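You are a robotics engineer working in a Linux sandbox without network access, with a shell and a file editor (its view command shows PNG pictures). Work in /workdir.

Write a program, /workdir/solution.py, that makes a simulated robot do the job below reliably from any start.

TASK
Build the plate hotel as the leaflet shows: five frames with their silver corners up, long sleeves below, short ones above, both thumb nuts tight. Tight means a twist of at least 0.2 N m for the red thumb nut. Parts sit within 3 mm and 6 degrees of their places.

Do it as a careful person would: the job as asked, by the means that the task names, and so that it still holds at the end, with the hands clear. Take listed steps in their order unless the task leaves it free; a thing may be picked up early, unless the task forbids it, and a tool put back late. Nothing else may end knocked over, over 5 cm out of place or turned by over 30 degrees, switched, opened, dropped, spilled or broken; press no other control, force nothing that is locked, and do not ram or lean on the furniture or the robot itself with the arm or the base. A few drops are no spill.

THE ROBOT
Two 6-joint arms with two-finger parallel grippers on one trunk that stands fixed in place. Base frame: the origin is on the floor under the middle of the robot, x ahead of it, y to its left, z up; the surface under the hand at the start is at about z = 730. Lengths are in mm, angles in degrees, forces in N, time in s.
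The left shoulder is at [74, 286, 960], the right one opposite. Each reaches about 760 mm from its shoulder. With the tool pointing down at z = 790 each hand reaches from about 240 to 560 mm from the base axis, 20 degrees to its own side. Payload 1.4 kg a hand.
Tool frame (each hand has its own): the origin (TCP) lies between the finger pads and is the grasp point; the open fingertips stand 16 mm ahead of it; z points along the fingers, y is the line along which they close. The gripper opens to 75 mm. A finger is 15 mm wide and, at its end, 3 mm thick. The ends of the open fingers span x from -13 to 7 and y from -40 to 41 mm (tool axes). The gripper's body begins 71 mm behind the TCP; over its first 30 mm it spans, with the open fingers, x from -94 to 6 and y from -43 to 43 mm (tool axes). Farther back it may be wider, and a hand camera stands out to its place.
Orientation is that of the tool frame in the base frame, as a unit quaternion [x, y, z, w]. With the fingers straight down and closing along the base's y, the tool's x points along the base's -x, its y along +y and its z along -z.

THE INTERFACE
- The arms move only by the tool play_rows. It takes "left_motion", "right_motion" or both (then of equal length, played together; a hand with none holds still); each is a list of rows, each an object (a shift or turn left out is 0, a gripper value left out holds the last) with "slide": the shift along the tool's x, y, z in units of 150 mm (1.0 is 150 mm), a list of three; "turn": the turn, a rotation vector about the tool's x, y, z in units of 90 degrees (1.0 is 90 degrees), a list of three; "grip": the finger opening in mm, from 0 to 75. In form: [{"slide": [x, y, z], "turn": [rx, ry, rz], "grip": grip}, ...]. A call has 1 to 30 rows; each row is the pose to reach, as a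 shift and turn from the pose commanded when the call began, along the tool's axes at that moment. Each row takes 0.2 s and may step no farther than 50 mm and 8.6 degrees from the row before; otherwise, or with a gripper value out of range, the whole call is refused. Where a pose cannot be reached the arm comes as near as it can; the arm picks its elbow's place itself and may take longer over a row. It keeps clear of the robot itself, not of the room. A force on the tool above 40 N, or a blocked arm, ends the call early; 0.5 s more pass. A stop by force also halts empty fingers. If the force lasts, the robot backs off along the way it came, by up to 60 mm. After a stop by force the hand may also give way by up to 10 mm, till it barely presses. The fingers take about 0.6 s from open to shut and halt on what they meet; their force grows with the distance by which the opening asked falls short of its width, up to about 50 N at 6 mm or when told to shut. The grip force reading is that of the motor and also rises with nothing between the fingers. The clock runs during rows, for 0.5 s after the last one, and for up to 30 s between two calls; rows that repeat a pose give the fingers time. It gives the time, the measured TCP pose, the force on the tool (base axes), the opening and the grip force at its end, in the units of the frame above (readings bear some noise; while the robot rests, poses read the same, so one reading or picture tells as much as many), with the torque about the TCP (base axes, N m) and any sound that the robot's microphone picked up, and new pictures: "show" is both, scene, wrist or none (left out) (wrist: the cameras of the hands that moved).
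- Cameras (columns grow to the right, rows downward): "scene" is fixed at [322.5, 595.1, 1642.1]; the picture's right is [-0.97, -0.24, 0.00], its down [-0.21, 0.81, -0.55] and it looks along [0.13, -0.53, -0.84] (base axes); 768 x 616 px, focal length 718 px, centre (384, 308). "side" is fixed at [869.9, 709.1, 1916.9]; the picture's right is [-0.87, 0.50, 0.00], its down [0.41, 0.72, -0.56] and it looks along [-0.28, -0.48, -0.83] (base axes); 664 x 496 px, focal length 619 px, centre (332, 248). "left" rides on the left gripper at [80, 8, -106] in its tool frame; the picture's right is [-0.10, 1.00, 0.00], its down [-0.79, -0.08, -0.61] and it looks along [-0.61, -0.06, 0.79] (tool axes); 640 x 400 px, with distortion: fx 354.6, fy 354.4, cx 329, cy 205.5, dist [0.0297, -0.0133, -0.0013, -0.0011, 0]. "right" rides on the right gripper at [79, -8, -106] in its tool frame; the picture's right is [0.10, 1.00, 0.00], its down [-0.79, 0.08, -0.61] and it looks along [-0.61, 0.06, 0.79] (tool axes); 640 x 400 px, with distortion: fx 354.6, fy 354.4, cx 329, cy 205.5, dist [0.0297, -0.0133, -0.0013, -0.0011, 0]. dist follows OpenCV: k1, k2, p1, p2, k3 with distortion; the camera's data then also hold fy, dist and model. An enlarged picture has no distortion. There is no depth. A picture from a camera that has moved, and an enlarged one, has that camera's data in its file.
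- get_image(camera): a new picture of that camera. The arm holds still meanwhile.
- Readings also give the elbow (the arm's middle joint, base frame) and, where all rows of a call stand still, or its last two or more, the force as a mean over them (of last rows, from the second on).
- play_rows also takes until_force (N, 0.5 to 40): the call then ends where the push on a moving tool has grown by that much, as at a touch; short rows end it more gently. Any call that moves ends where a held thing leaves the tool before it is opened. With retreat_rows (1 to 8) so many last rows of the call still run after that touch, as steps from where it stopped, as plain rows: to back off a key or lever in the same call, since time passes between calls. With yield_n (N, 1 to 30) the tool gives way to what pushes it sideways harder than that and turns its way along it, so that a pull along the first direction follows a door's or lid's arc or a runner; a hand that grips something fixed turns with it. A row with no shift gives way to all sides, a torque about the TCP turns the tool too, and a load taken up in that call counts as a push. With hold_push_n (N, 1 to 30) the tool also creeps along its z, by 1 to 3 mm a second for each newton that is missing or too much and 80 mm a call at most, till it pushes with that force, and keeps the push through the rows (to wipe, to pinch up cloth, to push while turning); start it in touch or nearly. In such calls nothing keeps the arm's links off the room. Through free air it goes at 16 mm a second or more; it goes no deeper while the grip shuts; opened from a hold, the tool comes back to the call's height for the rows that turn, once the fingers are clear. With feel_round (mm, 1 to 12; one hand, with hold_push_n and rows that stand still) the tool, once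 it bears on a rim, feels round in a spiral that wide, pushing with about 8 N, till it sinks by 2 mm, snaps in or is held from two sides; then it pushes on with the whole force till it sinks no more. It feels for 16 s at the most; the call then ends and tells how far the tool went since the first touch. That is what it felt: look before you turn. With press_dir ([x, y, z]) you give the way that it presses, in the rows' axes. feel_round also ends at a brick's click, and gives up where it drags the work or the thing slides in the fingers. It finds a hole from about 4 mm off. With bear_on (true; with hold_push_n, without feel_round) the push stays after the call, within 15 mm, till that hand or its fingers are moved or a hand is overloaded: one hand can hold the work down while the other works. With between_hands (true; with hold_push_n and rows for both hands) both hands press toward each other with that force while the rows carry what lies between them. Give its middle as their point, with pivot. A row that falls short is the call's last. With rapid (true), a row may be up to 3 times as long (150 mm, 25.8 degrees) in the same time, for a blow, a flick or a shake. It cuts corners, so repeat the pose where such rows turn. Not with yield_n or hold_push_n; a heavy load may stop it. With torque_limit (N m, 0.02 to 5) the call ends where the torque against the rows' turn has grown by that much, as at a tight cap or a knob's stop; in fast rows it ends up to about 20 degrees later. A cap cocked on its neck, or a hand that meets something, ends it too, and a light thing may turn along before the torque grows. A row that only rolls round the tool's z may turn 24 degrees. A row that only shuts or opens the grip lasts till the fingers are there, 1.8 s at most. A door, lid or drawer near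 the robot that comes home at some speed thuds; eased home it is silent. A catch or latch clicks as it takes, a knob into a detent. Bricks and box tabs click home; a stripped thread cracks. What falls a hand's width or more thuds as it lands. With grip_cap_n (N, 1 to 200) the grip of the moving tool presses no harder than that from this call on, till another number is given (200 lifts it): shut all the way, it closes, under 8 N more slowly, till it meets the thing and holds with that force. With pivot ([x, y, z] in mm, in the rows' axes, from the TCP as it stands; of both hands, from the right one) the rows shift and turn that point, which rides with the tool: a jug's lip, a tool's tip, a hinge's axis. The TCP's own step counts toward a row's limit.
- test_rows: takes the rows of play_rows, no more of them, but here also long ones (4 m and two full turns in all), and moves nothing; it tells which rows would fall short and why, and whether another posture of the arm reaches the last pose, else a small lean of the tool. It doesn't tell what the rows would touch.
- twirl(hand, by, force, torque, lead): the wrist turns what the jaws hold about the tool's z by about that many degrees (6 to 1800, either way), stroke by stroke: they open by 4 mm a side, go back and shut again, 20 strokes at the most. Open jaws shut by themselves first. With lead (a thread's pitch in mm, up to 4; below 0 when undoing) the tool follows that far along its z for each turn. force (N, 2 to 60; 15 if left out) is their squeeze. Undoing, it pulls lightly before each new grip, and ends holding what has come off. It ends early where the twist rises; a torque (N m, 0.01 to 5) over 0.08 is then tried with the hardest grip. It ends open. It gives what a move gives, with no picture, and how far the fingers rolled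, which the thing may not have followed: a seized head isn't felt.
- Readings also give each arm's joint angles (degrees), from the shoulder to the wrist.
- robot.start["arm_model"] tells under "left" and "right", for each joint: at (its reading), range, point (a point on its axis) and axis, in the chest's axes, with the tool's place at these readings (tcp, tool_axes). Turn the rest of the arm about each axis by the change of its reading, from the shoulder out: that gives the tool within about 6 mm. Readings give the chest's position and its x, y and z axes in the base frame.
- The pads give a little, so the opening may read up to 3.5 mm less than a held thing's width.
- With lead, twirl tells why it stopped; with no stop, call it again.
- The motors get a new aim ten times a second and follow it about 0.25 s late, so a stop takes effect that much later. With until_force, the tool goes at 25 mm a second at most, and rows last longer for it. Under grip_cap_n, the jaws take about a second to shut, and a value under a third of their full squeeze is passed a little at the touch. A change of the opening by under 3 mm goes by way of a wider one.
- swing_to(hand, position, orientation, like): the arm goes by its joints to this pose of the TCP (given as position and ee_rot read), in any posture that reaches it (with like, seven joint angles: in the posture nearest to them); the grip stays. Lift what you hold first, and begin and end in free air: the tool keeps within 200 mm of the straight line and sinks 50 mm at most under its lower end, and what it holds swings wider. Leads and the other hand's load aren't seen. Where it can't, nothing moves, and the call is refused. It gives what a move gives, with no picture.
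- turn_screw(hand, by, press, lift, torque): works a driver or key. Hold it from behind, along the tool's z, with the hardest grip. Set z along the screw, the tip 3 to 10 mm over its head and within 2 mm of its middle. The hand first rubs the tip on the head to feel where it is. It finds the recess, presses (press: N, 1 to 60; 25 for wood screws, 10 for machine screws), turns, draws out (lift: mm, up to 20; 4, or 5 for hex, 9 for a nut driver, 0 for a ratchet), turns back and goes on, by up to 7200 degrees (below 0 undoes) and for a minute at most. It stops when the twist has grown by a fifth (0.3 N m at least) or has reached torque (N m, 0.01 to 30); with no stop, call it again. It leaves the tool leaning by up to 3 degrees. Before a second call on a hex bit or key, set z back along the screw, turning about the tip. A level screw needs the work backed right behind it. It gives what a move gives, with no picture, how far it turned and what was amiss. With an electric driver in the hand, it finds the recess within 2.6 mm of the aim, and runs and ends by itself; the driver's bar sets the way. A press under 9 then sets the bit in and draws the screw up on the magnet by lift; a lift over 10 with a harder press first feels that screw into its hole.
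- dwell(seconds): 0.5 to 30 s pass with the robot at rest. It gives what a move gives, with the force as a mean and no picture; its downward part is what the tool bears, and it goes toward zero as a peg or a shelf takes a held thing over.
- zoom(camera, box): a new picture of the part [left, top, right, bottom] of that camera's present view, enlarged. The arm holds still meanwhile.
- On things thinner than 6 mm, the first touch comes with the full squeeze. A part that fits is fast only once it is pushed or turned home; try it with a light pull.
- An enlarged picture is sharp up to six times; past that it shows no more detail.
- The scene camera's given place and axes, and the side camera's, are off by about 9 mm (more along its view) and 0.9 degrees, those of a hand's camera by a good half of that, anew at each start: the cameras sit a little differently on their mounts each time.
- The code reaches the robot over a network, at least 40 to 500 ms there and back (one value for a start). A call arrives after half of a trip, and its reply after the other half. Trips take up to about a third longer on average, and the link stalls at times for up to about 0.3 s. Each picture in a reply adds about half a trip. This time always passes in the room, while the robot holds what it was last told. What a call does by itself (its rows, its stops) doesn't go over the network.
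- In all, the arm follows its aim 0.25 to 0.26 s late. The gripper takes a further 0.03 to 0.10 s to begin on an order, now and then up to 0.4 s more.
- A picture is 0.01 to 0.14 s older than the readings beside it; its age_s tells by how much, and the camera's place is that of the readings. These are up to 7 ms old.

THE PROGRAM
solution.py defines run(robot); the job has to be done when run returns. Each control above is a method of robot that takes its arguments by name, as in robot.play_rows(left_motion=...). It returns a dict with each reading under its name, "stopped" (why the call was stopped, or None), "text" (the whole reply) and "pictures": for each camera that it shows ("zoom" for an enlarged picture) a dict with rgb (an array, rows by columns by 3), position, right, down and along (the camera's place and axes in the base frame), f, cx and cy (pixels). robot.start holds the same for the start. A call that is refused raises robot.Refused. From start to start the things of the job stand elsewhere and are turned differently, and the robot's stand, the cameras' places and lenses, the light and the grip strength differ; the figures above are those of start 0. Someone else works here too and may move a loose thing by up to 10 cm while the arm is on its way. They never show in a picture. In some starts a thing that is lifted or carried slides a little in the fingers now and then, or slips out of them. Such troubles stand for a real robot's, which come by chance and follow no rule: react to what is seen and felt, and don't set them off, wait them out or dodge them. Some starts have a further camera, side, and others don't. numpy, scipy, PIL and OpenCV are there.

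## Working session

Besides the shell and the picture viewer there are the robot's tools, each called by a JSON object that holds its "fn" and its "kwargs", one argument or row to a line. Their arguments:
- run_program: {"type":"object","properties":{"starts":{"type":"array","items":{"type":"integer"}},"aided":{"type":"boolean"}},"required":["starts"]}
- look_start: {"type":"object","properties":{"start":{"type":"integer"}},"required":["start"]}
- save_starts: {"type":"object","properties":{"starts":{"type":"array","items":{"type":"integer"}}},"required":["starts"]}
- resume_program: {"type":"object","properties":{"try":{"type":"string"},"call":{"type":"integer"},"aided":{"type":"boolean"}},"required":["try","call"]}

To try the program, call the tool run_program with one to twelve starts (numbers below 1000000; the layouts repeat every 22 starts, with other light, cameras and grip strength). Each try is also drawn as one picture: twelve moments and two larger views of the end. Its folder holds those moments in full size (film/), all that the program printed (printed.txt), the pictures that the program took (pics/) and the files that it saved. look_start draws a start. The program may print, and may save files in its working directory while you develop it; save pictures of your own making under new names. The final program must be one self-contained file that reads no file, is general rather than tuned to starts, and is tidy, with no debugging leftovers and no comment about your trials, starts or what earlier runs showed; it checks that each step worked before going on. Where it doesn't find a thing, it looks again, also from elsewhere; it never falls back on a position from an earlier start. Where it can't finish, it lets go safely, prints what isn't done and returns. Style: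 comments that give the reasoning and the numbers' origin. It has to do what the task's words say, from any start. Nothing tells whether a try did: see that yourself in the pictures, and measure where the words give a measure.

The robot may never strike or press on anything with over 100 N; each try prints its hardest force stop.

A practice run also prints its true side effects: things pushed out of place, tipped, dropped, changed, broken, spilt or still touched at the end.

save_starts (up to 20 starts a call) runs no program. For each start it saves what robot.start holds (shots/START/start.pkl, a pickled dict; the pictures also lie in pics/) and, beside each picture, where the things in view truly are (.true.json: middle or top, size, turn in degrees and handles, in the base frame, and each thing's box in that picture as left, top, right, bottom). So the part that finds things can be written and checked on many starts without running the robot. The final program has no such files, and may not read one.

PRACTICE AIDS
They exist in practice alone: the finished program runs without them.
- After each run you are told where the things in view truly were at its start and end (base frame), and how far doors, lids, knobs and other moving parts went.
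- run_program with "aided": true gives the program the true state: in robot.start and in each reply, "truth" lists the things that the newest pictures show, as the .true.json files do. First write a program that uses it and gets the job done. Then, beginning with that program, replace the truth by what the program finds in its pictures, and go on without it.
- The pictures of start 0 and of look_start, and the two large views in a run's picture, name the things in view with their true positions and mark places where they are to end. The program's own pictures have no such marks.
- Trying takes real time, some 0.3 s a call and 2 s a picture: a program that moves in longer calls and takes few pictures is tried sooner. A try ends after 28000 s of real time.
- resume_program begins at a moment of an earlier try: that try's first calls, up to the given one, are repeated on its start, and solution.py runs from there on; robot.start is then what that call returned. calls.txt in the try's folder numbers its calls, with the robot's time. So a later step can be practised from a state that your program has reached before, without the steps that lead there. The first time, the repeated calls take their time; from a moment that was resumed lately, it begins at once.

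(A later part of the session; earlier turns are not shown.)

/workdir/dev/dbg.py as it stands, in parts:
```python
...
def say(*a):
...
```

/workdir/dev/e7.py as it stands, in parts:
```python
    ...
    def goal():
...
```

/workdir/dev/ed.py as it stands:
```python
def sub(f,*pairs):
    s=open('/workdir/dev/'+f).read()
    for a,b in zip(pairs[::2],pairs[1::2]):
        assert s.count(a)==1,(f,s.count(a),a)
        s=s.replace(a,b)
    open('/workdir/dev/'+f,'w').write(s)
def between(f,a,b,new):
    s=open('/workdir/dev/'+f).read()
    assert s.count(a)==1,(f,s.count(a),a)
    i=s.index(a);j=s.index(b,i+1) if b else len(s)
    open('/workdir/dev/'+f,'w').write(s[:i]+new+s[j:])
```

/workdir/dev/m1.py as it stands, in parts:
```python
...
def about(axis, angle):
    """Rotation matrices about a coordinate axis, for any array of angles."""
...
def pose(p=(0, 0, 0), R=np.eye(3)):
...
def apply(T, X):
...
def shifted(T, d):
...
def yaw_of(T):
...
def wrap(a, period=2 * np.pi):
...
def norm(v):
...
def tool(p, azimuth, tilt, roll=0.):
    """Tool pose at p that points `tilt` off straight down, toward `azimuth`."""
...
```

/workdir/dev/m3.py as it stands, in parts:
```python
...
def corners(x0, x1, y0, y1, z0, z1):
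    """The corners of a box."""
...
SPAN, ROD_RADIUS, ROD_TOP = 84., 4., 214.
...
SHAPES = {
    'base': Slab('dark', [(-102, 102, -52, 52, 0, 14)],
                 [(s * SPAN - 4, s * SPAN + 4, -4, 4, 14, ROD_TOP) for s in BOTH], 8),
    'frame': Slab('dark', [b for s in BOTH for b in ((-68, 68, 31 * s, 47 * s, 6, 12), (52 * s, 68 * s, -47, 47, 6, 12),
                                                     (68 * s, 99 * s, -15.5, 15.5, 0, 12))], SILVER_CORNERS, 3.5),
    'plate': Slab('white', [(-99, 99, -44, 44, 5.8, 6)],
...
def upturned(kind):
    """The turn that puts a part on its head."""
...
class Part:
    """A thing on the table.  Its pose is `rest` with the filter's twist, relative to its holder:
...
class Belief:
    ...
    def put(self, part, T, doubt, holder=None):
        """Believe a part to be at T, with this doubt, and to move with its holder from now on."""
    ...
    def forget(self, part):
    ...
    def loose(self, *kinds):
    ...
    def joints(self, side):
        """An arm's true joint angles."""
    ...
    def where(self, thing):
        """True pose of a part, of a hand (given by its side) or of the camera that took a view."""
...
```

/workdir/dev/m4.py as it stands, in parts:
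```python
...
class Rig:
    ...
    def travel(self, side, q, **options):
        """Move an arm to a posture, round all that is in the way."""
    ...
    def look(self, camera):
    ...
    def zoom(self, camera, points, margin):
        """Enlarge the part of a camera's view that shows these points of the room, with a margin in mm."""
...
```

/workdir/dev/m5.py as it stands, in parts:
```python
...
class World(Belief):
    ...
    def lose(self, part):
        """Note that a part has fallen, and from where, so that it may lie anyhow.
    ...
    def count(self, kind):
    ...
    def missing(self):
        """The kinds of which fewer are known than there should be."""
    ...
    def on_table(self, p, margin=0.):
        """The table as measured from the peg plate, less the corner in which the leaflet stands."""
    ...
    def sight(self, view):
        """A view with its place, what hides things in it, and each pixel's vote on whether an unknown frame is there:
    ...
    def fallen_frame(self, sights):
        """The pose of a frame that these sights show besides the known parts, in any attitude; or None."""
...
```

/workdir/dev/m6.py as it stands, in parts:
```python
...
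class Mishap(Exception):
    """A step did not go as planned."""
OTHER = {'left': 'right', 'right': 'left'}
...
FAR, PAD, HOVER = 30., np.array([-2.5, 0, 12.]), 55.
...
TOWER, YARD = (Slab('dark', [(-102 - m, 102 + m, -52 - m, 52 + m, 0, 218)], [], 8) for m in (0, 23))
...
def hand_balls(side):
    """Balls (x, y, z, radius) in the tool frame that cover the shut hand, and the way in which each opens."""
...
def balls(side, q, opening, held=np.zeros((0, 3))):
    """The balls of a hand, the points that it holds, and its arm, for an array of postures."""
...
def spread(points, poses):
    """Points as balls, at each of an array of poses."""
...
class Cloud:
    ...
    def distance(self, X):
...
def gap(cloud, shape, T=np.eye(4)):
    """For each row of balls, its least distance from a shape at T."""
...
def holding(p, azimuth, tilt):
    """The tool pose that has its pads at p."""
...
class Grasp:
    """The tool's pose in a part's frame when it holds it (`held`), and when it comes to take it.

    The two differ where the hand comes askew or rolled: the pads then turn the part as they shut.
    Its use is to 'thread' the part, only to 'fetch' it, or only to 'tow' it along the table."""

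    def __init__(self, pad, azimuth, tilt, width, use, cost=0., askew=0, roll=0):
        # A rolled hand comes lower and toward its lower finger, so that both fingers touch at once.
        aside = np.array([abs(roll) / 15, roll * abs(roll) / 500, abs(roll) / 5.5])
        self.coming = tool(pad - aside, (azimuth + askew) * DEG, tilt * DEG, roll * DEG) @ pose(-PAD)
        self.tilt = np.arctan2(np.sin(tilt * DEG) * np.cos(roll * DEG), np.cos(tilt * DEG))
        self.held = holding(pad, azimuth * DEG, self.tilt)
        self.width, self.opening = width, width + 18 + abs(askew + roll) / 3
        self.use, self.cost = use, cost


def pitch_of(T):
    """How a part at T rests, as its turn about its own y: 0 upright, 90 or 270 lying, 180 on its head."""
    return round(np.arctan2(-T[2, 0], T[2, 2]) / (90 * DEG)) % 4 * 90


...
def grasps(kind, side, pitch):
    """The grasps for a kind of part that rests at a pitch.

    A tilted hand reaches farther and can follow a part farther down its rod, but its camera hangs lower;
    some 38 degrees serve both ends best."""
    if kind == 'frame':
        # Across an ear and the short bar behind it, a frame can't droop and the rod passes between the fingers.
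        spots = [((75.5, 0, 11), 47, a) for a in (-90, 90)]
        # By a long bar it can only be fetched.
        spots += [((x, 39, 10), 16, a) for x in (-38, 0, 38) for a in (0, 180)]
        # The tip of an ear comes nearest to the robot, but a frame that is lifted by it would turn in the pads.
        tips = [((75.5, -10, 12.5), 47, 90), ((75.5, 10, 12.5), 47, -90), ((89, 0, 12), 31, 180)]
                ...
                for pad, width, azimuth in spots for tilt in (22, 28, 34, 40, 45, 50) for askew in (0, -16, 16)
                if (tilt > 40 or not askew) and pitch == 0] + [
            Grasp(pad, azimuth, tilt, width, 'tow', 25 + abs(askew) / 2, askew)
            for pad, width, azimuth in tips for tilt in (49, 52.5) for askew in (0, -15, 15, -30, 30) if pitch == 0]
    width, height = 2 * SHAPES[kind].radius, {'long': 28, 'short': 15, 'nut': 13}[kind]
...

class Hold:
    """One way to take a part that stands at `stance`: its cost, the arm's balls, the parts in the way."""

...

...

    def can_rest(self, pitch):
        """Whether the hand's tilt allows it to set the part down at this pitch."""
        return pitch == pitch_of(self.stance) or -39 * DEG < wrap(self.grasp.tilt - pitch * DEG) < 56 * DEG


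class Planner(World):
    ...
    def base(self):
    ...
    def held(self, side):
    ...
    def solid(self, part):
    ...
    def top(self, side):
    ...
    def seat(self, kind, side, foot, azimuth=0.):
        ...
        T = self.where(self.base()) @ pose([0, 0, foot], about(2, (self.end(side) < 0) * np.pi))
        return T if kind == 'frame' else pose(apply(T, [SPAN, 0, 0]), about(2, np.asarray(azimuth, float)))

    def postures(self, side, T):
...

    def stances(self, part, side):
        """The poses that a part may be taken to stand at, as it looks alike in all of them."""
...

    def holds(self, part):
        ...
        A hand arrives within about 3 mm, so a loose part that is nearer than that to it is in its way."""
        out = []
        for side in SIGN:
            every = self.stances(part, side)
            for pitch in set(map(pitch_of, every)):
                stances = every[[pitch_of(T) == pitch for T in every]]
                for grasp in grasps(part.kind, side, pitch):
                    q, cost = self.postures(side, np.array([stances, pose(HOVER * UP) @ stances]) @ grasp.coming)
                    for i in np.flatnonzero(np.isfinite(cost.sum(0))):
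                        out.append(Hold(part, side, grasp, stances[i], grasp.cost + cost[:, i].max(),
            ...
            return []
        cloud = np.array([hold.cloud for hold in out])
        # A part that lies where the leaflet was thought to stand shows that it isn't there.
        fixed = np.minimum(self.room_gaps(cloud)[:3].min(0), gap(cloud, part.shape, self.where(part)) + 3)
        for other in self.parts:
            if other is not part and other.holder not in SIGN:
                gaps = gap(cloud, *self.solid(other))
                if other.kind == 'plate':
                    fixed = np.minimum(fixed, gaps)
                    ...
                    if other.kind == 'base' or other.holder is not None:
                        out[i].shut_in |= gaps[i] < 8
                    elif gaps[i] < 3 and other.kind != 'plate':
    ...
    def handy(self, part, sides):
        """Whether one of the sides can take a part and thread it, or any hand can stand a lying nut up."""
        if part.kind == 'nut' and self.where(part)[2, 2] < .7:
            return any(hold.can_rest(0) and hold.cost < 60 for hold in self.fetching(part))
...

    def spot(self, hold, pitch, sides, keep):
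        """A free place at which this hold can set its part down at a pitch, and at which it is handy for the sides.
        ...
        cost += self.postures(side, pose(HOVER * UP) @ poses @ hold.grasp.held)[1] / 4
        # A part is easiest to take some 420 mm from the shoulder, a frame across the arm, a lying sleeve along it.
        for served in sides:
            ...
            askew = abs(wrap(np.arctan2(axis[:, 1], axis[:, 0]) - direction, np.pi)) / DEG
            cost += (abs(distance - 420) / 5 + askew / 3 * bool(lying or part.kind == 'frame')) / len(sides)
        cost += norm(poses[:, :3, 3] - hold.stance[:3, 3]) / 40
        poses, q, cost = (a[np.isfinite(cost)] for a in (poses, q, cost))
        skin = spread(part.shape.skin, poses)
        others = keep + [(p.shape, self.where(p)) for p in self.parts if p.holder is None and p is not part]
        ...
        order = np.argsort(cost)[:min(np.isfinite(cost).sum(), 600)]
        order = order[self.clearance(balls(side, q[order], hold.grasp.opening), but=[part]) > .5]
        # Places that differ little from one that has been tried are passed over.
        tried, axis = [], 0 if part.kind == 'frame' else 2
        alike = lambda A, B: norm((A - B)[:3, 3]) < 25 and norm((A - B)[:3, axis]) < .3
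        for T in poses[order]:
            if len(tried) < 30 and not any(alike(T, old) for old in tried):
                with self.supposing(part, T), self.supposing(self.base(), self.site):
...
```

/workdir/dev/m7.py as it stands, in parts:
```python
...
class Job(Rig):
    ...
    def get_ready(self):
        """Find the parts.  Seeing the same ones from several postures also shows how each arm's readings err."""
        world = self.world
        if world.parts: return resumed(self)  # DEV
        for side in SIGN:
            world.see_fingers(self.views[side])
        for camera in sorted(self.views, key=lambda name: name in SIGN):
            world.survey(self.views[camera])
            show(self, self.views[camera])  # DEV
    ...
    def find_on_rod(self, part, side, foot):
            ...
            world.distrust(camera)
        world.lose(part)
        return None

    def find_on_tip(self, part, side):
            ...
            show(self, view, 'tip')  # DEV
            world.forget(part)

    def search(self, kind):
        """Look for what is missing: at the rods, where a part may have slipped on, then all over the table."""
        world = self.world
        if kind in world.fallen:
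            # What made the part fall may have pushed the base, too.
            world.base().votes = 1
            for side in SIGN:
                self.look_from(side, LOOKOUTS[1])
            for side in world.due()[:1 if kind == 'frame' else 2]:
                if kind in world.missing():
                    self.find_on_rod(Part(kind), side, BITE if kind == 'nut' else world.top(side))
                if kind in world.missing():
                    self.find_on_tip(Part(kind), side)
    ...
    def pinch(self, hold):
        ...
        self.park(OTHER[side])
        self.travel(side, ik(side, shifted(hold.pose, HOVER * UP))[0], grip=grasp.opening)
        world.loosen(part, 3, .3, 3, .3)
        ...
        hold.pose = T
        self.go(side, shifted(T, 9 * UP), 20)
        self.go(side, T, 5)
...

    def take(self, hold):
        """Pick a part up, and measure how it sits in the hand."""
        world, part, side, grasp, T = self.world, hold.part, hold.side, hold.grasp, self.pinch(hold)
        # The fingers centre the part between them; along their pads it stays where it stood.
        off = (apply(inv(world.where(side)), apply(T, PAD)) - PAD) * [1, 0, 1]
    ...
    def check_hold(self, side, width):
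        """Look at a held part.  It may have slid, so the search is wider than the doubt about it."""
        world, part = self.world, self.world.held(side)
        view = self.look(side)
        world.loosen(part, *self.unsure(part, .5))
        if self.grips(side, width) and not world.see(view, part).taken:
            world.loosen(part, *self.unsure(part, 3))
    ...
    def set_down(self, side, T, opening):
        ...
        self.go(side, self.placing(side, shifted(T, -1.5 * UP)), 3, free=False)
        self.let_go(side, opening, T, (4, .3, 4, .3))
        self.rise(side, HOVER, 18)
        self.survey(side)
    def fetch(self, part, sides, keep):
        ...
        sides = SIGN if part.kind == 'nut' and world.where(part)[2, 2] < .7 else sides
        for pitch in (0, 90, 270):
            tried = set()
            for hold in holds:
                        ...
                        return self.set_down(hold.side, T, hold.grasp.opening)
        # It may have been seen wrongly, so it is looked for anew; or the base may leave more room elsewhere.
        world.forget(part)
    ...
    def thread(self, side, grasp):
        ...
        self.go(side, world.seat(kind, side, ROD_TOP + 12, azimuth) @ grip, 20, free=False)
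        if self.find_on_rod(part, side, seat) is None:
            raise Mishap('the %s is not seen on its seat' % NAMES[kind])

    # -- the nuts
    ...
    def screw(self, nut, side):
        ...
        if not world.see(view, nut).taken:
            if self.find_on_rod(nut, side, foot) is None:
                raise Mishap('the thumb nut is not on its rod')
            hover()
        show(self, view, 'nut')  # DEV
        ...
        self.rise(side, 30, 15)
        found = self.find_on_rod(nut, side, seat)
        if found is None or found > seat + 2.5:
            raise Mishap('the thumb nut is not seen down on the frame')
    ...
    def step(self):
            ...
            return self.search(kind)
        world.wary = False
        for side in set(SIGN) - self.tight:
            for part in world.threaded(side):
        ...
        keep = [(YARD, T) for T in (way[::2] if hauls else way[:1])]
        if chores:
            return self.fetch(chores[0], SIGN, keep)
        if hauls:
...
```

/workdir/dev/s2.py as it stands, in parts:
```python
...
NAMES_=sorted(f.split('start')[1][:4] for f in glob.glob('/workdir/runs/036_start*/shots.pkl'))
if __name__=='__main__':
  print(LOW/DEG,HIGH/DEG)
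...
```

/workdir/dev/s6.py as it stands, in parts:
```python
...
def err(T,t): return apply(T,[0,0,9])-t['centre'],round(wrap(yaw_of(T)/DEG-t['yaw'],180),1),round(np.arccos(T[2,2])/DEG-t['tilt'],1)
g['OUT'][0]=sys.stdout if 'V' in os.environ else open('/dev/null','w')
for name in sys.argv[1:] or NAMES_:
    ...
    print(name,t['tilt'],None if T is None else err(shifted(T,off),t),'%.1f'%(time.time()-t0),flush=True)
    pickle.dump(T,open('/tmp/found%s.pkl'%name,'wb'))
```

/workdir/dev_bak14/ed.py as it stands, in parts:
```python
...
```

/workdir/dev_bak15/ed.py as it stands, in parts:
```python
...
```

```bash
cd /workdir/dev; export OMP_NUM_THREADS=1; python3 - <<'E'
from ed import *
sub('m6.py',
"""    Its use is to 'thread' the part, only to 'fetch' it, or only to 'tow' it along the table.\"\"\"

    def __init__(self, pad, azimuth, tilt, width, use, cost=0., askew=0, roll=0):""",
"""    Its use is to 'thread' the part, only to 'fetch' it, only to 'tow' it along the table, or to 'rescue' a frame
    that lies astray.  `axes` is the frame in which the pad's place and the angles are given.\"\"\"

    def __init__(self, pad, azimuth, tilt, width, use, cost=0., askew=0, roll=0, axes=np.eye(4)):""",
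"self.coming = tool(pad - aside,","self.coming = axes @ tool(pad - aside,",
"self.held = holding(pad, azimuth * DEG, self.tilt)","self.held = axes @ holding(pad, azimuth * DEG, self.tilt)",
"""        self.use, self.cost = use, cost

""","""        self.use, self.cost = use, cost

    def before(self, T, distance):
        \"\"\"Tool poses on the way in to T: from straight above, but along the fingers where a frame may lean.\"\"\"
        return T @ pose(-distance * UP) if self.use == 'rescue' else shifted(T, distance * UP)

""",
'''    some 38 degrees serve both ends best."""
    if kind == 'frame':
        # Across an ear and the short bar behind it, a frame can't droop and the rod passes between the fingers.
        spots = [((75.5, 0, 11), 47, a) for a in (-90, 90)]
        # By a long bar it can only be fetched.
        spots += [((x, 39, 10), 16, a) for x in (-38, 0, 38) for a in (0, 180)]
''','''    some 38 degrees serve both ends best.  A frame that lies astray has no pitch."""
    if kind == 'frame':
        # Across an ear and the short bar behind it, a frame can't droop and the rod passes between the fingers.
        spots = [((75.5, 0, 11), 47, a) for a in (-90, 90)]
        # By a long bar it can only be fetched.
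        spots += [((x, 39, 10), 16, a) for x in (-38, 0, 38) for a in (0, 180)]
        if pitch is None:
            # It is taken from either face, or, as it may stand on edge, by both faces of a long bar.
            ways = [*product(spots, (np.eye(4), upturned(kind))), *product(
                [((x, 0, 0), 6, a) for x in (-38, 0, 38) for a in (0, 180)], [pose((0, 38, 9), about(0, -np.pi / 2))])]
            return [Grasp(pad, azimuth, tilt, width, 'rescue', (width != 47) * (10 + abs(pad[0]) / 4), axes=axes)
                    for (pad, width, azimuth), axes in ways for tilt in (-35, -20, 0, 20, 35, 45, 50, 60)]
''',
"if (tilt > 40 or not askew) and pitch == 0] + [","if tilt > 40 or not askew] + [",
"for askew in (0, -15, 15, -30, 30) if pitch == 0]","for askew in (0, -15, 15, -30, 30)]",
'''class Hold:
''','''def toppled(T):
    """Where a frame comes to rest that is let go at T, with one edge on the table."""
    hull = np.concatenate(SHAPES['frame'].hulls)
    edge, normal = min(apply(T, hull), key=lambda p: p[2]), np.sign(T[2, 2]) * T[:3, 2]
    axis = np.cross(normal, UP)
    T = pose(edge, rot(axis * np.arcsin(min(norm(axis), 1)) / (norm(axis) + 1e-9))) @ pose(-edge) @ T
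    return shifted(T, (edge[2] - apply(T, hull)[:, 2].min()) * UP)


def backed(T):
    """Tool poses at which a hand has drawn its fingers from under a frame that leans on them."""
    return shifted(T, 25 * UP - 75 * T[..., :3, 2] * [1, 1, 0] / norm(T[..., :2, 2])[..., None])


@lru_cache(None)
def landings(side, grasp):
    """The best poses, about a point of the table, in which a hand can let a rescued frame go; each with its cost.

    No hand can turn a frame right over, but from 12 degrees short of upright it topples the way that it leans.
    One that can only be laid down on its head is turned over in a second go."""
    tilt, roll = (a.ravel() * DEG for a in np.meshgrid(np.arange(-35, 91, 5), np.arange(-90, 91, 15)))
    T = tool((0, 0, 0), 0, tilt, roll) @ inv(grasp.held)
    low = spread(np.concatenate(SHAPES['frame'].hulls), T)[..., 2].min(1)
    T = shifted(T, np.outer(-low, UP) - T[:, :3, 3] * [1, 1, 0])
    hand = hand_balls(side)[0] + hand_balls(side)[1] * grasp.opening
    clear = (spread(hand[:, :3], T @ grasp.held)[..., 2] - hand[:, 3]).min(1) > 1
    lean = np.arccos(T[:, 2, 2].clip(-1, 1)) / DEG
    cost = np.select([~clear, abs(lean - 90) > 82, tilt < 20 * DEG, abs(lean - 90) > 12], [np.inf, 0, np.inf, 10], np.inf)
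    cost += np.where(lean < 90, lean / 4, 100 - lean / 4) + T[:, 2, 3] / 4 + abs(roll) / DEG / 10
    return [(cost[i], T[i]) for i in cost.argsort()[:3] if cost[i] < np.inf]


class Hold:
''',
'''        return pitch == pitch_of(self.stance) or -39 * DEG < wrap(self.grasp.tilt - pitch * DEG) < 56 * DEG
''','''        if self.grasp.use == 'rescue':
            return pitch == 0 and any(T[2, 2] > 0 for _, T in landings(self.side, self.grasp))
        return pitch == pitch_of(self.stance) or -39 * DEG < wrap(self.grasp.tilt - pitch * DEG) < 56 * DEG
''',
'''    def stances(self, part, side):''','''    def headroom(self, part):
        """How far a part has to go straight up to be clear of the rods; 0 if it is not among them."""
        X = apply(inv(self.where(self.base())) @ self.where(part), part.shape.skin)
        among = (TOWER.distance(X) < 1) & (X[:, 2] > SHAPES['base'].height)
        return among.any() * (ROD_TOP + 15 - X[:, 2].min())

    def astray(self, part):
        """Whether a part is a frame that lies on its head, steeply aslant or on the hotel."""
        return part.kind == 'frame' and (self.where(part)[2, 2] < .95 or self.headroom(part) > 0)

    def stances(self, part, side):''',
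'''        out = []
        for side in SIGN:
            every = self.stances(part, side)
            for pitch in set(map(pitch_of, every)):
                stances = every[[pitch_of(T) == pitch for T in every]]
                for grasp in grasps(part.kind, side, pitch):
                    q, cost = self.postures(side, np.array([stances, pose(HOVER * UP) @ stances]) @ grasp.coming)
''','''        out, astray = [], self.astray(part)
        lifts = np.linspace(0, max(self.headroom(part), HOVER), 5)[1:] if astray else []
        for side in SIGN:
            every = self.stances(part, side)
            pitches = [None if astray else pitch_of(T) for T in every]
            for pitch in set(pitches):
                stances = every[[p == pitch for p in pitches]]
                for grasp in grasps(part.kind, side, pitch):
                    T = stances @ grasp.coming
                    way = [T, grasp.before(T, HOVER)] + [shifted(T, lift * UP) for lift in lifts]
                    q, cost = self.postures(side, np.array(way))
''',
'''        cloud = np.array([hold.cloud for hold in out])
        # A part that lies where the leaflet was thought to stand shows that it isn't there.
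        fixed = np.minimum(self.room_gaps(cloud)[:3].min(0), gap(cloud, part.shape, self.where(part)) + 3)
''','''        cloud = np.array([hold.cloud for hold in out])
        coming = cloud[:, :2 * cloud.shape[1] // (2 + len(lifts))]
        # A part that lies where the leaflet was thought to stand shows that it isn't there.
        fixed = np.minimum(self.room_gaps(cloud)[:3].min(0), gap(coming, part.shape, self.where(part)) + 3)
''',
"out[i].shut_in |= gaps[i] < 8","out[i].shut_in |= gaps[i] < (2 if astray else 8)",
'''        """Whether one of the sides can take a part and thread it, or any hand can stand a lying nut up."""
        if part.kind == 'nut' and self.where(part)[2, 2] < .7:''','''        """Whether one of the sides can take a part and thread it, or any hand can right a fallen nut or frame."""
        if part.kind in ('nut', 'frame') and self.where(part)[2, 2] < .7:''')
between('m6.py','    def spot(self, hold, pitch, sides, keep):','        # A part is easiest to take','''    def endings(self, holds):
        """The best holds to fetch a part by, each with a pose, about a point of the table, in which it lets go."""
        holds, options = [hold for hold in holds if not hold.blockers], []
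        if holds and holds[0].grasp.use == 'rescue':
            options = [(hold.cost + cost, hold, T) for hold in holds for cost, T in landings(hold.side, hold.grasp)]
            return [option[1:] for option in sorted(options, key=lambda option: option[0])[:24]]
        for pitch in (0, 90, 270):
            # Of the holds that share a hand and a grasp, the cheapest stands for all.
            first = {}
            for hold in holds:
                if hold.can_rest(pitch):
                    first.setdefault((hold.side, hold.grasp), hold)
            for hold in list(first.values())[:8]:
                middle = hold.part.shape.height / 2
                rise = hold.part.shape.radius if pitch else middle
                options.append((hold, pose(rise * UP, about(1, pitch * DEG)) @ pose(-middle * UP)))
        return options

    def spot(self, hold, ending, sides, keep):
        """A free place at which a hold can let its part go in this pose, and at which it is handy for the sides.

        `keep` lists further shapes, with their poses, that it has to stay clear of."""
        part, side = hold.part, hold.side
        resting = toppled(ending) if part.kind == 'frame' else ending
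        lying = abs(resting[2, 2]) < .7
        grid = np.stack(np.meshgrid(np.arange(220, 700, 20.), np.arange(-480, 481, 20.), TABLE), -1)
        places = pose(grid[self.on_table(grid, 25), None], about(2, np.arange(24) * 15 * DEG)).reshape(-1, 4, 4)
        poses, tools = places @ resting, places @ ending @ hold.grasp.held
        q, cost = self.postures(side, np.array([tools, backed(tools)] if leans(part, ending) else [tools]))
        q, cost = q.transpose(1, 0, 2), cost.max(0) + self.postures(side, shifted(tools, HOVER * UP))[1] / 4
''')
sub('m6.py',"cost += (abs(distance - 420) / 5 + askew / 3 * bool(lying or part.kind == 'frame')) / len(sides)","cost += (abs(distance - 420) / 5 + askew / 3 * (lying or part.kind == 'frame')) / len(sides)",
"poses, q, cost = (a[np.isfinite(cost)] for a in (poses, q, cost))\n        skin","places, poses, q, cost = (a[np.isfinite(cost)] for a in (places, poses, q, cost))\n        skin",
"        order = order[self.clearance(balls(side, q[order], hold.grasp.opening), but=[part]) > .5]\n",
"        for stage in range(q.shape[1]):\n            order = order[self.clearance(balls(side, q[order, stage], hold.grasp.opening), but=[part]) > .5]\n",
"        for T in poses[order]:\n","        for place, T in zip(places[order], poses[order]):\n",
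"                        return T\n                tried","                        return place @ ending\n                tried",
'''def backed(T):''','''def leans(part, T):
    """Whether a part is a frame that would topple if it were let go at T."""
    return part.kind == 'frame' and abs(T[2, 2]) < .95


def backed(T):''')

sub('m7.py',
"        world.lose(part)\n        return None\n","""        world.forget(part)
        return None

    def check_on_rod(self, part, side, foot):
        \"\"\"The height at which a part is seen that has to be on a side's rod.\"\"\"
        height = self.find_on_rod(part, side, foot)
        if height is None:
            self.world.lose(part)
            raise Mishap('the %s is not seen at its place on the rod' % NAMES[part.kind])
        return height
""",
'''    def search(self, kind):''','''    def find_astray(self):
        """Look from all round at where a frame fell, as it may lie aslant or on dark parts, which no one view tells."""
        world, part = self.world, Part('frame')
        points = np.r_[world.fallen['frame'][:2], TABLE] + corners(-80, 80, -80, 80, 0, 100)
        self.park(*SIGN)
        sights = [world.sight(self.zoom(camera, points, 110)) for camera in self.views if camera not in SIGN]
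        for side in SIGN:
            for close in (False, True, True):
                busy = world.joints(OTHER[side])
                self.travel(side, world.viewpoint(side, points, busy) if close else self.posture(side, LOOKOUTS[1]),
                            grip=75)
                view = self.look(side)
                self.survey(side, view)
                sights.append(world.sight(view))
                world.distrust(side)
            self.park(side)
        T = world.fallen_frame(sights) if 'frame' in world.missing() else None
        if T is not None:
            world.failed_views, side = [], world.due()[0]
            holes = apply(inv(world.seat('frame', side, world.top(side))) @ T, [(-SPAN, 0, 9), (SPAN, 0, 9)])
            seated = norm(abs(holes) - [SPAN, 0, 9]).max() < 9
            if not seated or self.find_on_rod(part, side, world.top(side)) is None:
                world.put(part, T, (3, 3, 2, 3))
                part.votes = 2

    def search(self, kind):''',
'''                self.look_from(side, LOOKOUTS[1])
            for side in world.due()''','''                self.look_from(side, LOOKOUTS[1])
        if 'frame' in world.fallen and 'frame' in world.missing():
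            self.find_astray()
        if kind in world.fallen:
            for side in world.due()''',
"ik(side, shifted(hold.pose, HOVER * UP))[0], grip=grasp.opening)","ik(side, grasp.before(hold.pose, HOVER))[0], grip=grasp.opening)",
"self.go(side, shifted(T, 9 * UP), 20)","self.go(side, grasp.before(T, 9), 20)",
'''    def take(self, hold):
        """Pick a part up, and measure how it sits in the hand."""
        world, part, side, grasp, T = self.world, hold.part, hold.side, hold.grasp, self.pinch(hold)
''','''    def take(self, hold, goal=None):
        """Pick a part up, and measure how it sits in the hand.  After a mishap it goes back, or on to its goal."""
        world, part, side, grasp, T = self.world, hold.part, hold.side, hold.grasp, self.pinch(hold)
        hold.stance = hold.stance if goal is None else goal
''',
'''        world = self.world
        skin = spread(world.held(side).shape.skin, world.where(world.held(side))[None])
        low = TABLE + ROD_TOP + 15 - skin[..., 2].min()
        if low > 0 and gap(skin, TOWER, world.where(world.base()))[0] < 1:
            self.rise(side, low, 12)
''','''        world, part = self.world, self.world.held(side)
        if world.headroom(part) > 0:
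            self.rise(side, world.headroom(part), 12)
''',
'''        self.let_go(side, opening, T, (4, .3, 4, .3))
        self.rise(side, HOVER, 18)''','''        if leans(part, T):
            self.let_go(side, opening, toppled(T), (15, .3, 10, .3))
            self.go(side, backed(world.where(side)), 5, free=False)
        else:
            self.let_go(side, opening, toppled(T) if part.kind == 'frame' else T, (4, .3, 4, .3))
        self.rise(side, HOVER, 18)''',
'''        if self.find_on_rod(part, side, seat) is None:
            raise Mishap('the %s is not seen on its seat' % NAMES[kind])
''','''        self.check_on_rod(part, side, seat)
''',
'''            if self.find_on_rod(nut, side, foot) is None:
                raise Mishap('the thumb nut is not on its rod')
''','''            self.check_on_rod(nut, side, foot)
''',
'''        found = self.find_on_rod(nut, side, seat)
        if found is None or found > seat + 2.5:''','''        if self.check_on_rod(nut, side, seat) > seat + 2.5:''',
'''        world.wary = False
''','''        for owed, count in world.owed.items():
            if world.count(owed) < count:
                raise Mishap('a %s that has gone astray is not to be found' % NAMES[owed])
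        world.wary, world.owed = False, {}
''',
'''        if chores:
            return self.fetch(chores[0], SIGN, keep)''','''        for part in [part for part in world.loose('frame') if world.astray(part)] + chores:
            # What a frame has fallen on may come to light.
            self.searched &= not world.astray(part)
            return self.fetch(part, SIGN, keep)''')
between('m7.py',"        for pitch in (0, 90, 270):\n            tried","        # It may have been seen wrongly",'''        for hold, ending in world.endings(holds):
            T = world.spot(hold, ending, sides, keep)
            if T is not None:
                say('fetch to', T[:3, 3], yaw_of(T) / DEG, np.arccos(T[2, 2]) / DEG)  # DEV
                self.take(hold, T)
                return self.set_down(hold.side, T, hold.grasp.opening)
''')
E
cat > s7.py <<'E'
from s2 import *
import time
g['OUT'][0]=open('/dev/null','w')
def desc(h):
    T=h.pose;p=apply(inv(h.stance),apply(T,PAD))
    return '%s w%d pad%s tilt%d roll%d cost%d'%(h.side[0],h.grasp.width,p.round(),np.arccos(-T[2,2])/DEG,np.arcsin(T[2,1])/DEG,h.cost)
def plan(w,part,name):
  for go in range(3):
    t0=time.time();way,hauls,chores=w.station();keep=[(YARD,way[0])]
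    H=w.holds(part);F=w.fetching(part)
    print(name,'astray',w.astray(part),'holds',len(H),'free',len(F),'unblocked',sum(not h.blockers for h in F),'hauls',bool(hauls),end=' ')
    for i,(h,e) in enumerate(w.endings(F)):
        T=w.spot(h,e,SIGN,keep)
        if T is not None:
            Tt=T@h.grasp.held
            print(i,desc(h),'-> lean %d at %s hand tilt %d roll %d'%(np.arccos(T[2,2])/DEG,T[:3,3].round(),np.arccos(-Tt[2,2])/DEG,np.arcsin(Tt[2,1])/DEG),'%.1fs'%(time.time()-t0),flush=True);w.put(part,toppled(T),(1,1,1,1));break
    else: print('NONE',[desc(h)+str([b.kind for b in h.blockers]) for h in F[:2]],'%.1fs'%(time.time()-t0));return
    if not w.astray(part): return
if __name__=='__main__':
  for name in sys.argv[1:] or NAMES_:
    fell,shots,t=load(name)
    if t is None: continue
    w=shots[-1][2];w.wary=False
    for p in w.loose('frame'):
        if norm(w.middle(p)-t['centre'])<40: w.forget(p)
    part=Part('frame');w.put(part,pickle.load(open('/tmp/found%s.pkl'%name,'rb')),(1,1,1,1));plan(w,part,name)
E
python3 s7.py
```

```text
3083 astray True holds 11 free 0 unblocked 0 hauls True NONE [] 2.2s
3088 astray True holds 34 free 21 unblocked 10 hauls False 0 l w47 pad[75.  0.  7.] tilt44 roll1 cost5 -> lean 180 at [380. 300. 748.] hand tilt 35 roll 0 2.6s
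3088 astray True holds 60 free 60 unblocked 58 hauls False 1 l w47 pad[76.  0.  7.] tilt19 roll0 cost6 -> lean 72 at [ 400. -380.  800.] hand tilt 90 roll 29 2.4s
3090 astray True holds 43 free 40 unblocked 29 hauls False 0 l w47 pad[76. -0.  7.] tilt33 roll-7 cost2 -> lean 179 at [380. 220. 748.] hand tilt 35 roll 0 2.4s
3090 astray True holds 75 free 74 unblocked 72 hauls False 0 l w47 pad[75.  0.  7.] tilt20 roll0 cost5 -> lean 72 at [ 400. -240.  800.] hand tilt 90 roll 29 2.2s
3105 astray True holds 57 free 10 unblocked 9 hauls False 0 r w47 pad[75.  0. 11.] tilt32 roll0 cost7 -> lean 0 at [ 340. -480.  730.] hand tilt 19 roll 0 2.7s
3110 astray True holds 26 free 23 unblocked 23 hauls False 0 l w47 pad[76.  0. 11.] tilt32 roll0 cost4 -> lean 0 at [380. 300. 730.] hand tilt 35 roll 0 2.4s
3112 astray True holds 35 free 29 unblocked 22 hauls False 2 l w47 pad[76.  0.  7.] tilt22 roll1 cost10 -> lean 76 at [ 460. -220.  810.] hand tilt 90 roll -45 3.0s
3127 astray True holds 44 free 16 unblocked 16 hauls False 0 l w6 pad[ 0. 38.  9.] tilt58 roll49 cost12 -> lean 21 at [ 360. -300.  742.] hand tilt 75 roll 68 1.8s
3132 astray True holds 66 free 44 unblocked 39 hauls False 0 l w47 pad[76. -0.  7.] tilt30 roll3 cost1 -> lean 179 at [460. 260. 748.] hand tilt 35 roll 0 2.3s
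3132 astray True holds 74 free 69 unblocked 67 hauls False 0 l w47 pad[76.  0.  7.] tilt0 roll0 cost2 -> lean 180 at [460. 260. 748.] hand tilt 0 roll 0 2.2s
3132 astray True holds 45 free 45 unblocked 44 hauls False 0 l w47 pad[75.  0.  7.] tilt19 roll0 cost5 -> lean 72 at [ 400. -360.  800.] hand tilt 90 roll 29 1.8s
3149 astray True holds 31 free 0 unblocked 0 hauls True NONE [] 1.7s
3154 astray True holds 25 free 8 unblocked 8 hauls False 0 l w47 pad[75.  0. 11.] tilt45 roll1 cost3 -> lean 0 at [460. 260. 730.] hand tilt 35 roll 0 1.8s
3156 astray True holds 30 free 22 unblocked 22 hauls False 0 l w47 pad[76. -0. 11.] tilt82 roll-73 cost2 -> lean 0 at [440. 220. 730.] hand tilt 50 roll 0 1.7s
```

```bash
cd /workdir/dev; export OMP_NUM_THREADS=1; cat > s8.py <<'E'
from s7 import *
for name in sys.argv[1:]:
    fell,shots,t=load(name);w=shots[-1][2];w.wary=False
    part=Part('frame');T=pickle.load(open('/tmp/found%s.pkl'%name,'rb'));w.put(part,T,(1,1,1,1))
    rel=inv(w.where(w.base()))@T;print(name,rel[:3,3],yaw_of(rel)/DEG,w.where(w.base())[:3,3],yaw_of(w.where(w.base()))/DEG,w.headroom(part))
    for h in w.holds(part):
        c=h.cloud.reshape(6,-1,4);out=[]
        for p in [w.base()]+w.stack():
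            s,P=w.solid(p);d=s.distance(apply(inv(P),c[...,:3].reshape(-1,3)).reshape(6,-1,3))-c[...,3]
            if d.min()<2: i=np.unravel_index(d.argmin(),d.shape);out.append((p.kind,round(d.min(),1),i,apply(inv(w.where(w.base())),c[i][:3]).round()))
        print('  ',desc(h),out)
E
python3 s8.py 3083 3149
```

```text
3083 [-41.38 -39.09   8.52] 22.542929644180585 [489.25 -73.36 730.2 ] 91.77925451646314 221.2361014376623
   r w47 pad[76.  0. 11.] tilt44 roll0 cost14 [('base', -2.5, (0, 32), array([ -4., -21.,  14.]))]
   r w47 pad[76. -0. 11.] tilt49 roll0 cost14 [('base', -12.3, (3, 28), array([-87.,  -6., 178.]))]
   r w47 pad[76. -0. 11.] tilt44 roll0 cost14 [('base', -10.8, (1, 30), array([-91.,   3., 135.]))]
   r w47 pad[76.  0. 11.] tilt49 roll0 cost15 [('base', -2.5, (0, 32), array([ -4., -21.,  14.]))]
   r w47 pad[76.  0. 11.] tilt34 roll0 cost15 [('base', -8.1, (2, 31), array([ 74.,  -1., 165.]))]
   r w47 pad[76. -0. 11.] tilt34 roll0 cost15 [('base', -13.3, (1, 29), array([-89.,  -3., 134.]))]
   l w16 pad[ 0. 39. 10.] tilt49 roll0 cost28 [('base', -2.5, (0, 0), array([-47., -19.,  12.]))]
   l w16 pad[ 0. 39. 10.] tilt44 roll0 cost36 [('base', -2.5, (0, 0), array([-47., -19.,  13.]))]
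   l w16 pad[-38.  39.  10.] tilt49 roll0 cost43 [('base', -19.0, (1, 68), array([ 87.,   4., 141.]))]
   l w16 pad[38. 39. 10.] tilt49 roll0 cost150 [('base', -6.0, (0, 122), array([ 48.,  16., 217.]))]
   l w16 pad[38. 39. 10.] tilt44 roll0 cost151 [('base', -3.1, (1, 71), array([ 70.,  16., 149.]))]
3149 [-51.4   -4.27  43.93] 6.895151644064376 [489.71 -74.38 731.27] 91.92019768010884 201.14215103398482
   r w47 pad[76.  0.  7.] tilt48 roll-2 cost21 [('frame', -2.5, (0, 0), array([56., 11., 26.]))]
   l w47 pad[76.  0.  7.] tilt48 roll-2 cost26 [('frame', -2.5, (0, 0), array([56., 11., 26.]))]
   r w47 pad[75.  0.  7.] tilt43 roll-2 cost30 [('base', -0.2, (0, 31), array([ 72.,  16., 122.])), ('frame', -2.4, (0, 0), array([56., 12., 27.]))]
   r w47 pad[75.  0.  7.] tilt33 roll-2 cost33 [('base', -8.2, (0, 31), array([ 74.,  -0., 121.])), ('frame', -1.9, (0, 0), array([56., 13., 27.]))]
   r w47 pad[76.  0.  7.] tilt43 roll-2 cost34 [('base', -13.6, (0, 79), array([-93.,   3., 162.])), ('long', -6.0, (0, 17), array([-90.,   4.,  61.]))]
   r w47 pad[76.  0.  7.] tilt33 roll-2 cost34 [('base', -13.4, (0, 75), array([-94.,   1., 150.])), ('long', -6.0, (0, 16), array([-91.,   7.,  58.]))]
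   r w47 pad[76.  0.  7.] tilt48 roll-2 cost34 [('base', -12.0, (0, 31), array([-78.,   5., 127.])), ('long', -6.0, (0, 17), array([-90.,   6.,  60.]))]
   r w47 pad[76.  0.  7.] tilt58 roll-2 cost34 [('base', -6.4, (0, 23), array([-86.,   6.,  85.])), ('long', -4.7, (0, 18), array([-90.,   4.,  65.]))]
   l w16 pad[ -0. -39.   8.] tilt47 roll-1 cost36 [('frame', 1.3, (0, 0), array([-52.,  17.,  30.]))]
   r w47 pad[76.  0.  7.] tilt18 roll-2 cost36 [('base', -13.6, (0, 71), array([-93.,  -6., 141.])), ('long', -6.0, (0, 16), array([-90.,   2.,  61.]))]
   l w47 pad[75.  0.  7.] tilt43 roll-2 cost36 [('base', -0.2, (0, 31), array([ 72.,  16., 122.])), ('frame', -2.4, (0, 0), array([56., 12., 27.]))]
   l w16 pad[ -0. -39.   8.] tilt52 roll-1 cost38 [('base', 1.5, (1, 67), array([ 64.,  16., 135.])), ('frame', 1.1, (0, 0), array([-53.,  17.,  30.]))]
   r w16 pad[ -0. -39.   8.] tilt17 roll-1 cost52 [('base', -18.7, (0, 67), array([-88.,  -2., 128.])), ('long', -7.9, (0, 22), array([-85.,   5.,  64.]))]
   r w16 pad[ 38. -39.   8.] tilt32 roll1 cost53 [('base', -15.6, (1, 64), array([-91.,  -3., 167.])), ('frame', 0.5, (0, 32), array([-20.,  20.,  30.]))]
   r w16 pad[ 38. -39.   8.] tilt42 roll1 cost53 [('base', -17.7, (1, 72), array([-79.,  -2., 183.])), ('frame', -0.0, (0, 32), array([-19.,  21.,  29.]))]
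   r w16 pad[ -0. -39.   8.] tilt32 roll1 cost55 [('base', -19.0, (0, 68), array([-80.,  -1., 135.])), ('long', -3.5, (0, 52), array([-73.,   7.,  66.]))]
   r w47 pad[75.  0.  7.] tilt18 roll-2 cost56 [('base', -10.6, (1, 31), array([ 77.,  -5., 167.])), ('frame', -0.8, (0, 0), array([56., 14., 28.]))]
   r w16 pad[ 38. -39.   8.] tilt47 roll1 cost56 [('base', -19.0, (0, 64), array([-83.,  -0., 105.])), ('frame', -0.3, (0, 32), array([-19.,  21.,  29.]))]
   r w16 pad[ -0. -39.   8.] tilt42 roll1 cost56 [('base', -18.5, (2, 72), array([-79.,  -1., 195.])), ('frame', 1.5, (0, 32), array([-57.,  16.,  31.])), ('long', -8.0, (0, 52), array([-78.,   6.,  62.]))]
   r w16 pad[ -0. -39.   8.] tilt32 roll-1 cost56 [('base', -11.0, (0, 24), array([-82.,   2.,  77.])), ('long', -8.0, (0, 21), array([-81.,   6.,  61.]))]
   r w16 pad[ -0. -39.   8.] tilt47 roll1 cost57 [('base', -18.3, (0, 72), array([-89.,  -2., 142.])), ('frame', 1.3, (0, 32), array([-56.,  16.,  30.])), ('long', -8.0, (0, 52), array([-80.,   6.,  60.]))]
   l w16 pad[ 38. -39.   8.] tilt37 roll-1 cost58 [('base', -3.9, (1, 67), array([ 72.,  17., 160.])), ('frame', 0.2, (0, 0), array([-13.,  21.,  29.]))]
   l w16 pad[ 38. -39.   8.] tilt47 roll-1 cost59 [('base', -5.2, (1, 71), array([ 77.,  17., 160.])), ('frame', -0.2, (0, 0), array([-14.,  21.,  29.]))]
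   r w16 pad[ 38. -39.   8.] tilt17 roll-1 cost61 [('base', -18.2, (1, 71), array([-89.,  -3., 171.])), ('frame', 2.0, (0, 3), array([-20.,  20.,  31.])), ('long', -2.6, (0, 27), array([-70.,   4.,  70.]))]
   r w16 pad[ 38. -39.   8.] tilt32 roll-1 cost61 [('base', -14.9, (0, 71), array([-92.,  -1., 101.])), ('frame', 1.1, (0, 3), array([-19.,  21.,  30.])), ('long', -11.0, (0, 27), array([-77.,   4.,  54.]))]
   l w16 pad[-38. -39.   8.] tilt52 roll-1 cost66 [('base', -7.5, (3, 27), array([-77.,   3., 202.])), ('frame', -5.1, (0, 109), array([70., 40., 45.])), ('long', -4.3, (0, 14), array([-86.,  10.,  57.]))]
   r w16 pad[-38. -39.   8.] tilt17 roll-1 cost67 [('long', -1.8, (0, 12), array([-93.,   9.,  54.]))]
   l w16 pad[-38. -39.   8.] tilt52 roll-1 cost69 [('base', -17.3, (1, 68), array([ 90.,   1., 151.])), ('frame', -1.4, (0, 32), array([-10., -20.,  28.]))]
   l w16 pad[ 38. -39.   8.] tilt52 roll-1 cost164 [('base', -20.7, (0, 122), array([ 64.,   9., 224.])), ('frame', -0.4, (0, 0), array([-15.,  21.,  29.]))]
   r w16 pad[ -0. -39.   8.] tilt57 roll1 cost173 [('base', -14.0, (0, 62), array([-88.,  -2., 107.])), ('frame', 1.0, (0, 32), array([-55.,  16.,  30.])), ('long', -9.9, (0, 56), array([-94.,   1.,  65.]))]
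   r w16 pad[ 38. -39.   8.] tilt57 roll1 cost186 [('base', -19.0, (0, 68), array([-81.,  -0., 112.])), ('frame', -0.5, (0, 32), array([-18.,  21.,  28.])), ('long', -1.5, (0, 80), array([-78.,  -7.,  72.]))]
```

```bash
cd /workdir/dev; export OMP_NUM_THREADS=1; python3 - <<'E'
from ed import *
sub('m6.py',"""                gaps = gap(cloud, *self.solid(other))
                if other.kind == 'plate':""","""                # The fingertips may graze what a fallen frame lies on.
                gaps = gap(cloud + [0, 0, 4 * astray, 0], *self.solid(other))
                if other.kind == 'plate':""","(2 if astray else 8)","(1 if astray else 8)",
"""            options = [(hold.cost + cost, hold, T) for hold in holds for cost, T in landings(hold.side, hold.grasp)]
            return [option[1:] for option in sorted(options, key=lambda option: option[0])[:24]]
""","""            options = [(hold.cost + cost, hold, T) for hold in holds for cost, T in landings(hold.side, hold.grasp)]
            options.sort(key=lambda option: option[0])
            return [(hold, T) for up in (1, -1) for _, hold, T in [o for o in options if up * o[2][2, 2] > 0][:12]]
""",
"""    cost = np.select([~clear, abs(lean - 90) > 82, tilt < 20 * DEG, abs(lean - 90) > 12], [np.inf, 0, np.inf, 10], np.inf)
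    cost += np.where(lean < 90, lean / 4, 100 - lean / 4) + T[:, 2, 3] / 4 + abs(roll) / DEG / 10
""","""    # From under a leaning frame the hand backs off level, for which it has to be well tilted.
    fine = clear & (abs(lean - 90) > 12) & ((tilt > 30 * DEG) | (abs(lean - 90) > 80))
    cost = np.where(lean < 90, lean, 400 - lean) / 4 + T[:, 2, 3] / 4 + abs(roll) / DEG / 10 + np.where(fine, 0, np.inf)
""")
E
python3 s7.py; grep -n "fell\|plate frame" /workdir/runs/035_start2205/printed.txt | head; ls /workdir/runs/035_start2205 | head -20
```

```text
3083 astray True holds 11 free 2 unblocked 2 hauls False 0 r w47 pad[76.  0. 11.] tilt49 roll0 cost12 -> lean 0 at [ 660. -380.  730.] hand tilt 50 roll 0 2.7s
3088 astray True holds 34 free 25 unblocked 14 hauls False 0 l w16 pad[ 38. -39.   8.] tilt21 roll-9 cost41 -> lean 70 at [ 420. -320.  823.] hand tilt 90 roll 0 2.4s
3090 astray True holds 43 free 40 unblocked 33 hauls False 0 r w16 pad[ -0. -39.   8.] tilt27 roll-1 cost32 -> lean 60 at [360. 260. 808.] hand tilt 90 roll -29 2.2s
3105 astray True holds 57 free 10 unblocked 9 hauls False 0 r w47 pad[75.  0. 11.] tilt47 roll0 cost4 -> lean 0 at [460. 180. 730.] hand tilt 35 roll 0 2.9s
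3110 astray True holds 26 free 24 unblocked 24 hauls False 0 l w47 pad[76.  0. 11.] tilt32 roll0 cost4 -> lean 0 at [380. 300. 730.] hand tilt 35 roll 0 2.4s
3112 astray True holds 35 free 34 unblocked 25 hauls False 2 l w47 pad[76.  0.  7.] tilt22 roll1 cost6 -> lean 76 at [ 460. -220.  810.] hand tilt 90 roll -45 3.1s
3127 astray True holds 44 free 17 unblocked 17 hauls False 0 l w6 pad[ 0. 38.  9.] tilt58 roll49 cost12 -> lean 21 at [ 360. -300.  742.] hand tilt 75 roll 68 1.8s
3132 astray True holds 77 free 61 unblocked 54 hauls False 0 l w16 pad[  0. -39.   8.] tilt17 roll4 cost19 -> lean 76 at [600. 380. 807.] hand tilt 90 roll 45 2.0s
3149 astray True holds 32 free 5 unblocked 5 hauls False 0 r w47 pad[76.  0.  7.] tilt48 roll-2 cost19 -> lean 180 at [ 460. -420.  748.] hand tilt 50 roll 0 2.3s
3149 astray True holds 39 free 39 unblocked 39 hauls False 0 r w16 pad[  0. -39.   8.] tilt19 roll0 cost16 -> lean 76 at [500. 240. 807.] hand tilt 90 roll 45 2.1s
3154 astray True holds 37 free 20 unblocked 18 hauls False 0 l w47 pad[75.  0. 11.] tilt45 roll1 cost3 -> lean 0 at [460. 260. 730.] hand tilt 35 roll 0 1.8s
3156 astray True holds 30 free 23 unblocked 23 hauls False 0 l w47 pad[76. -0. 11.] tilt82 roll-73 cost2 -> lean 0 at [440. 220. 730.] hand tilt 50 roll 0 1.8s
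calls.txt
film
film.png
pics
printed.txt
solution.py
```

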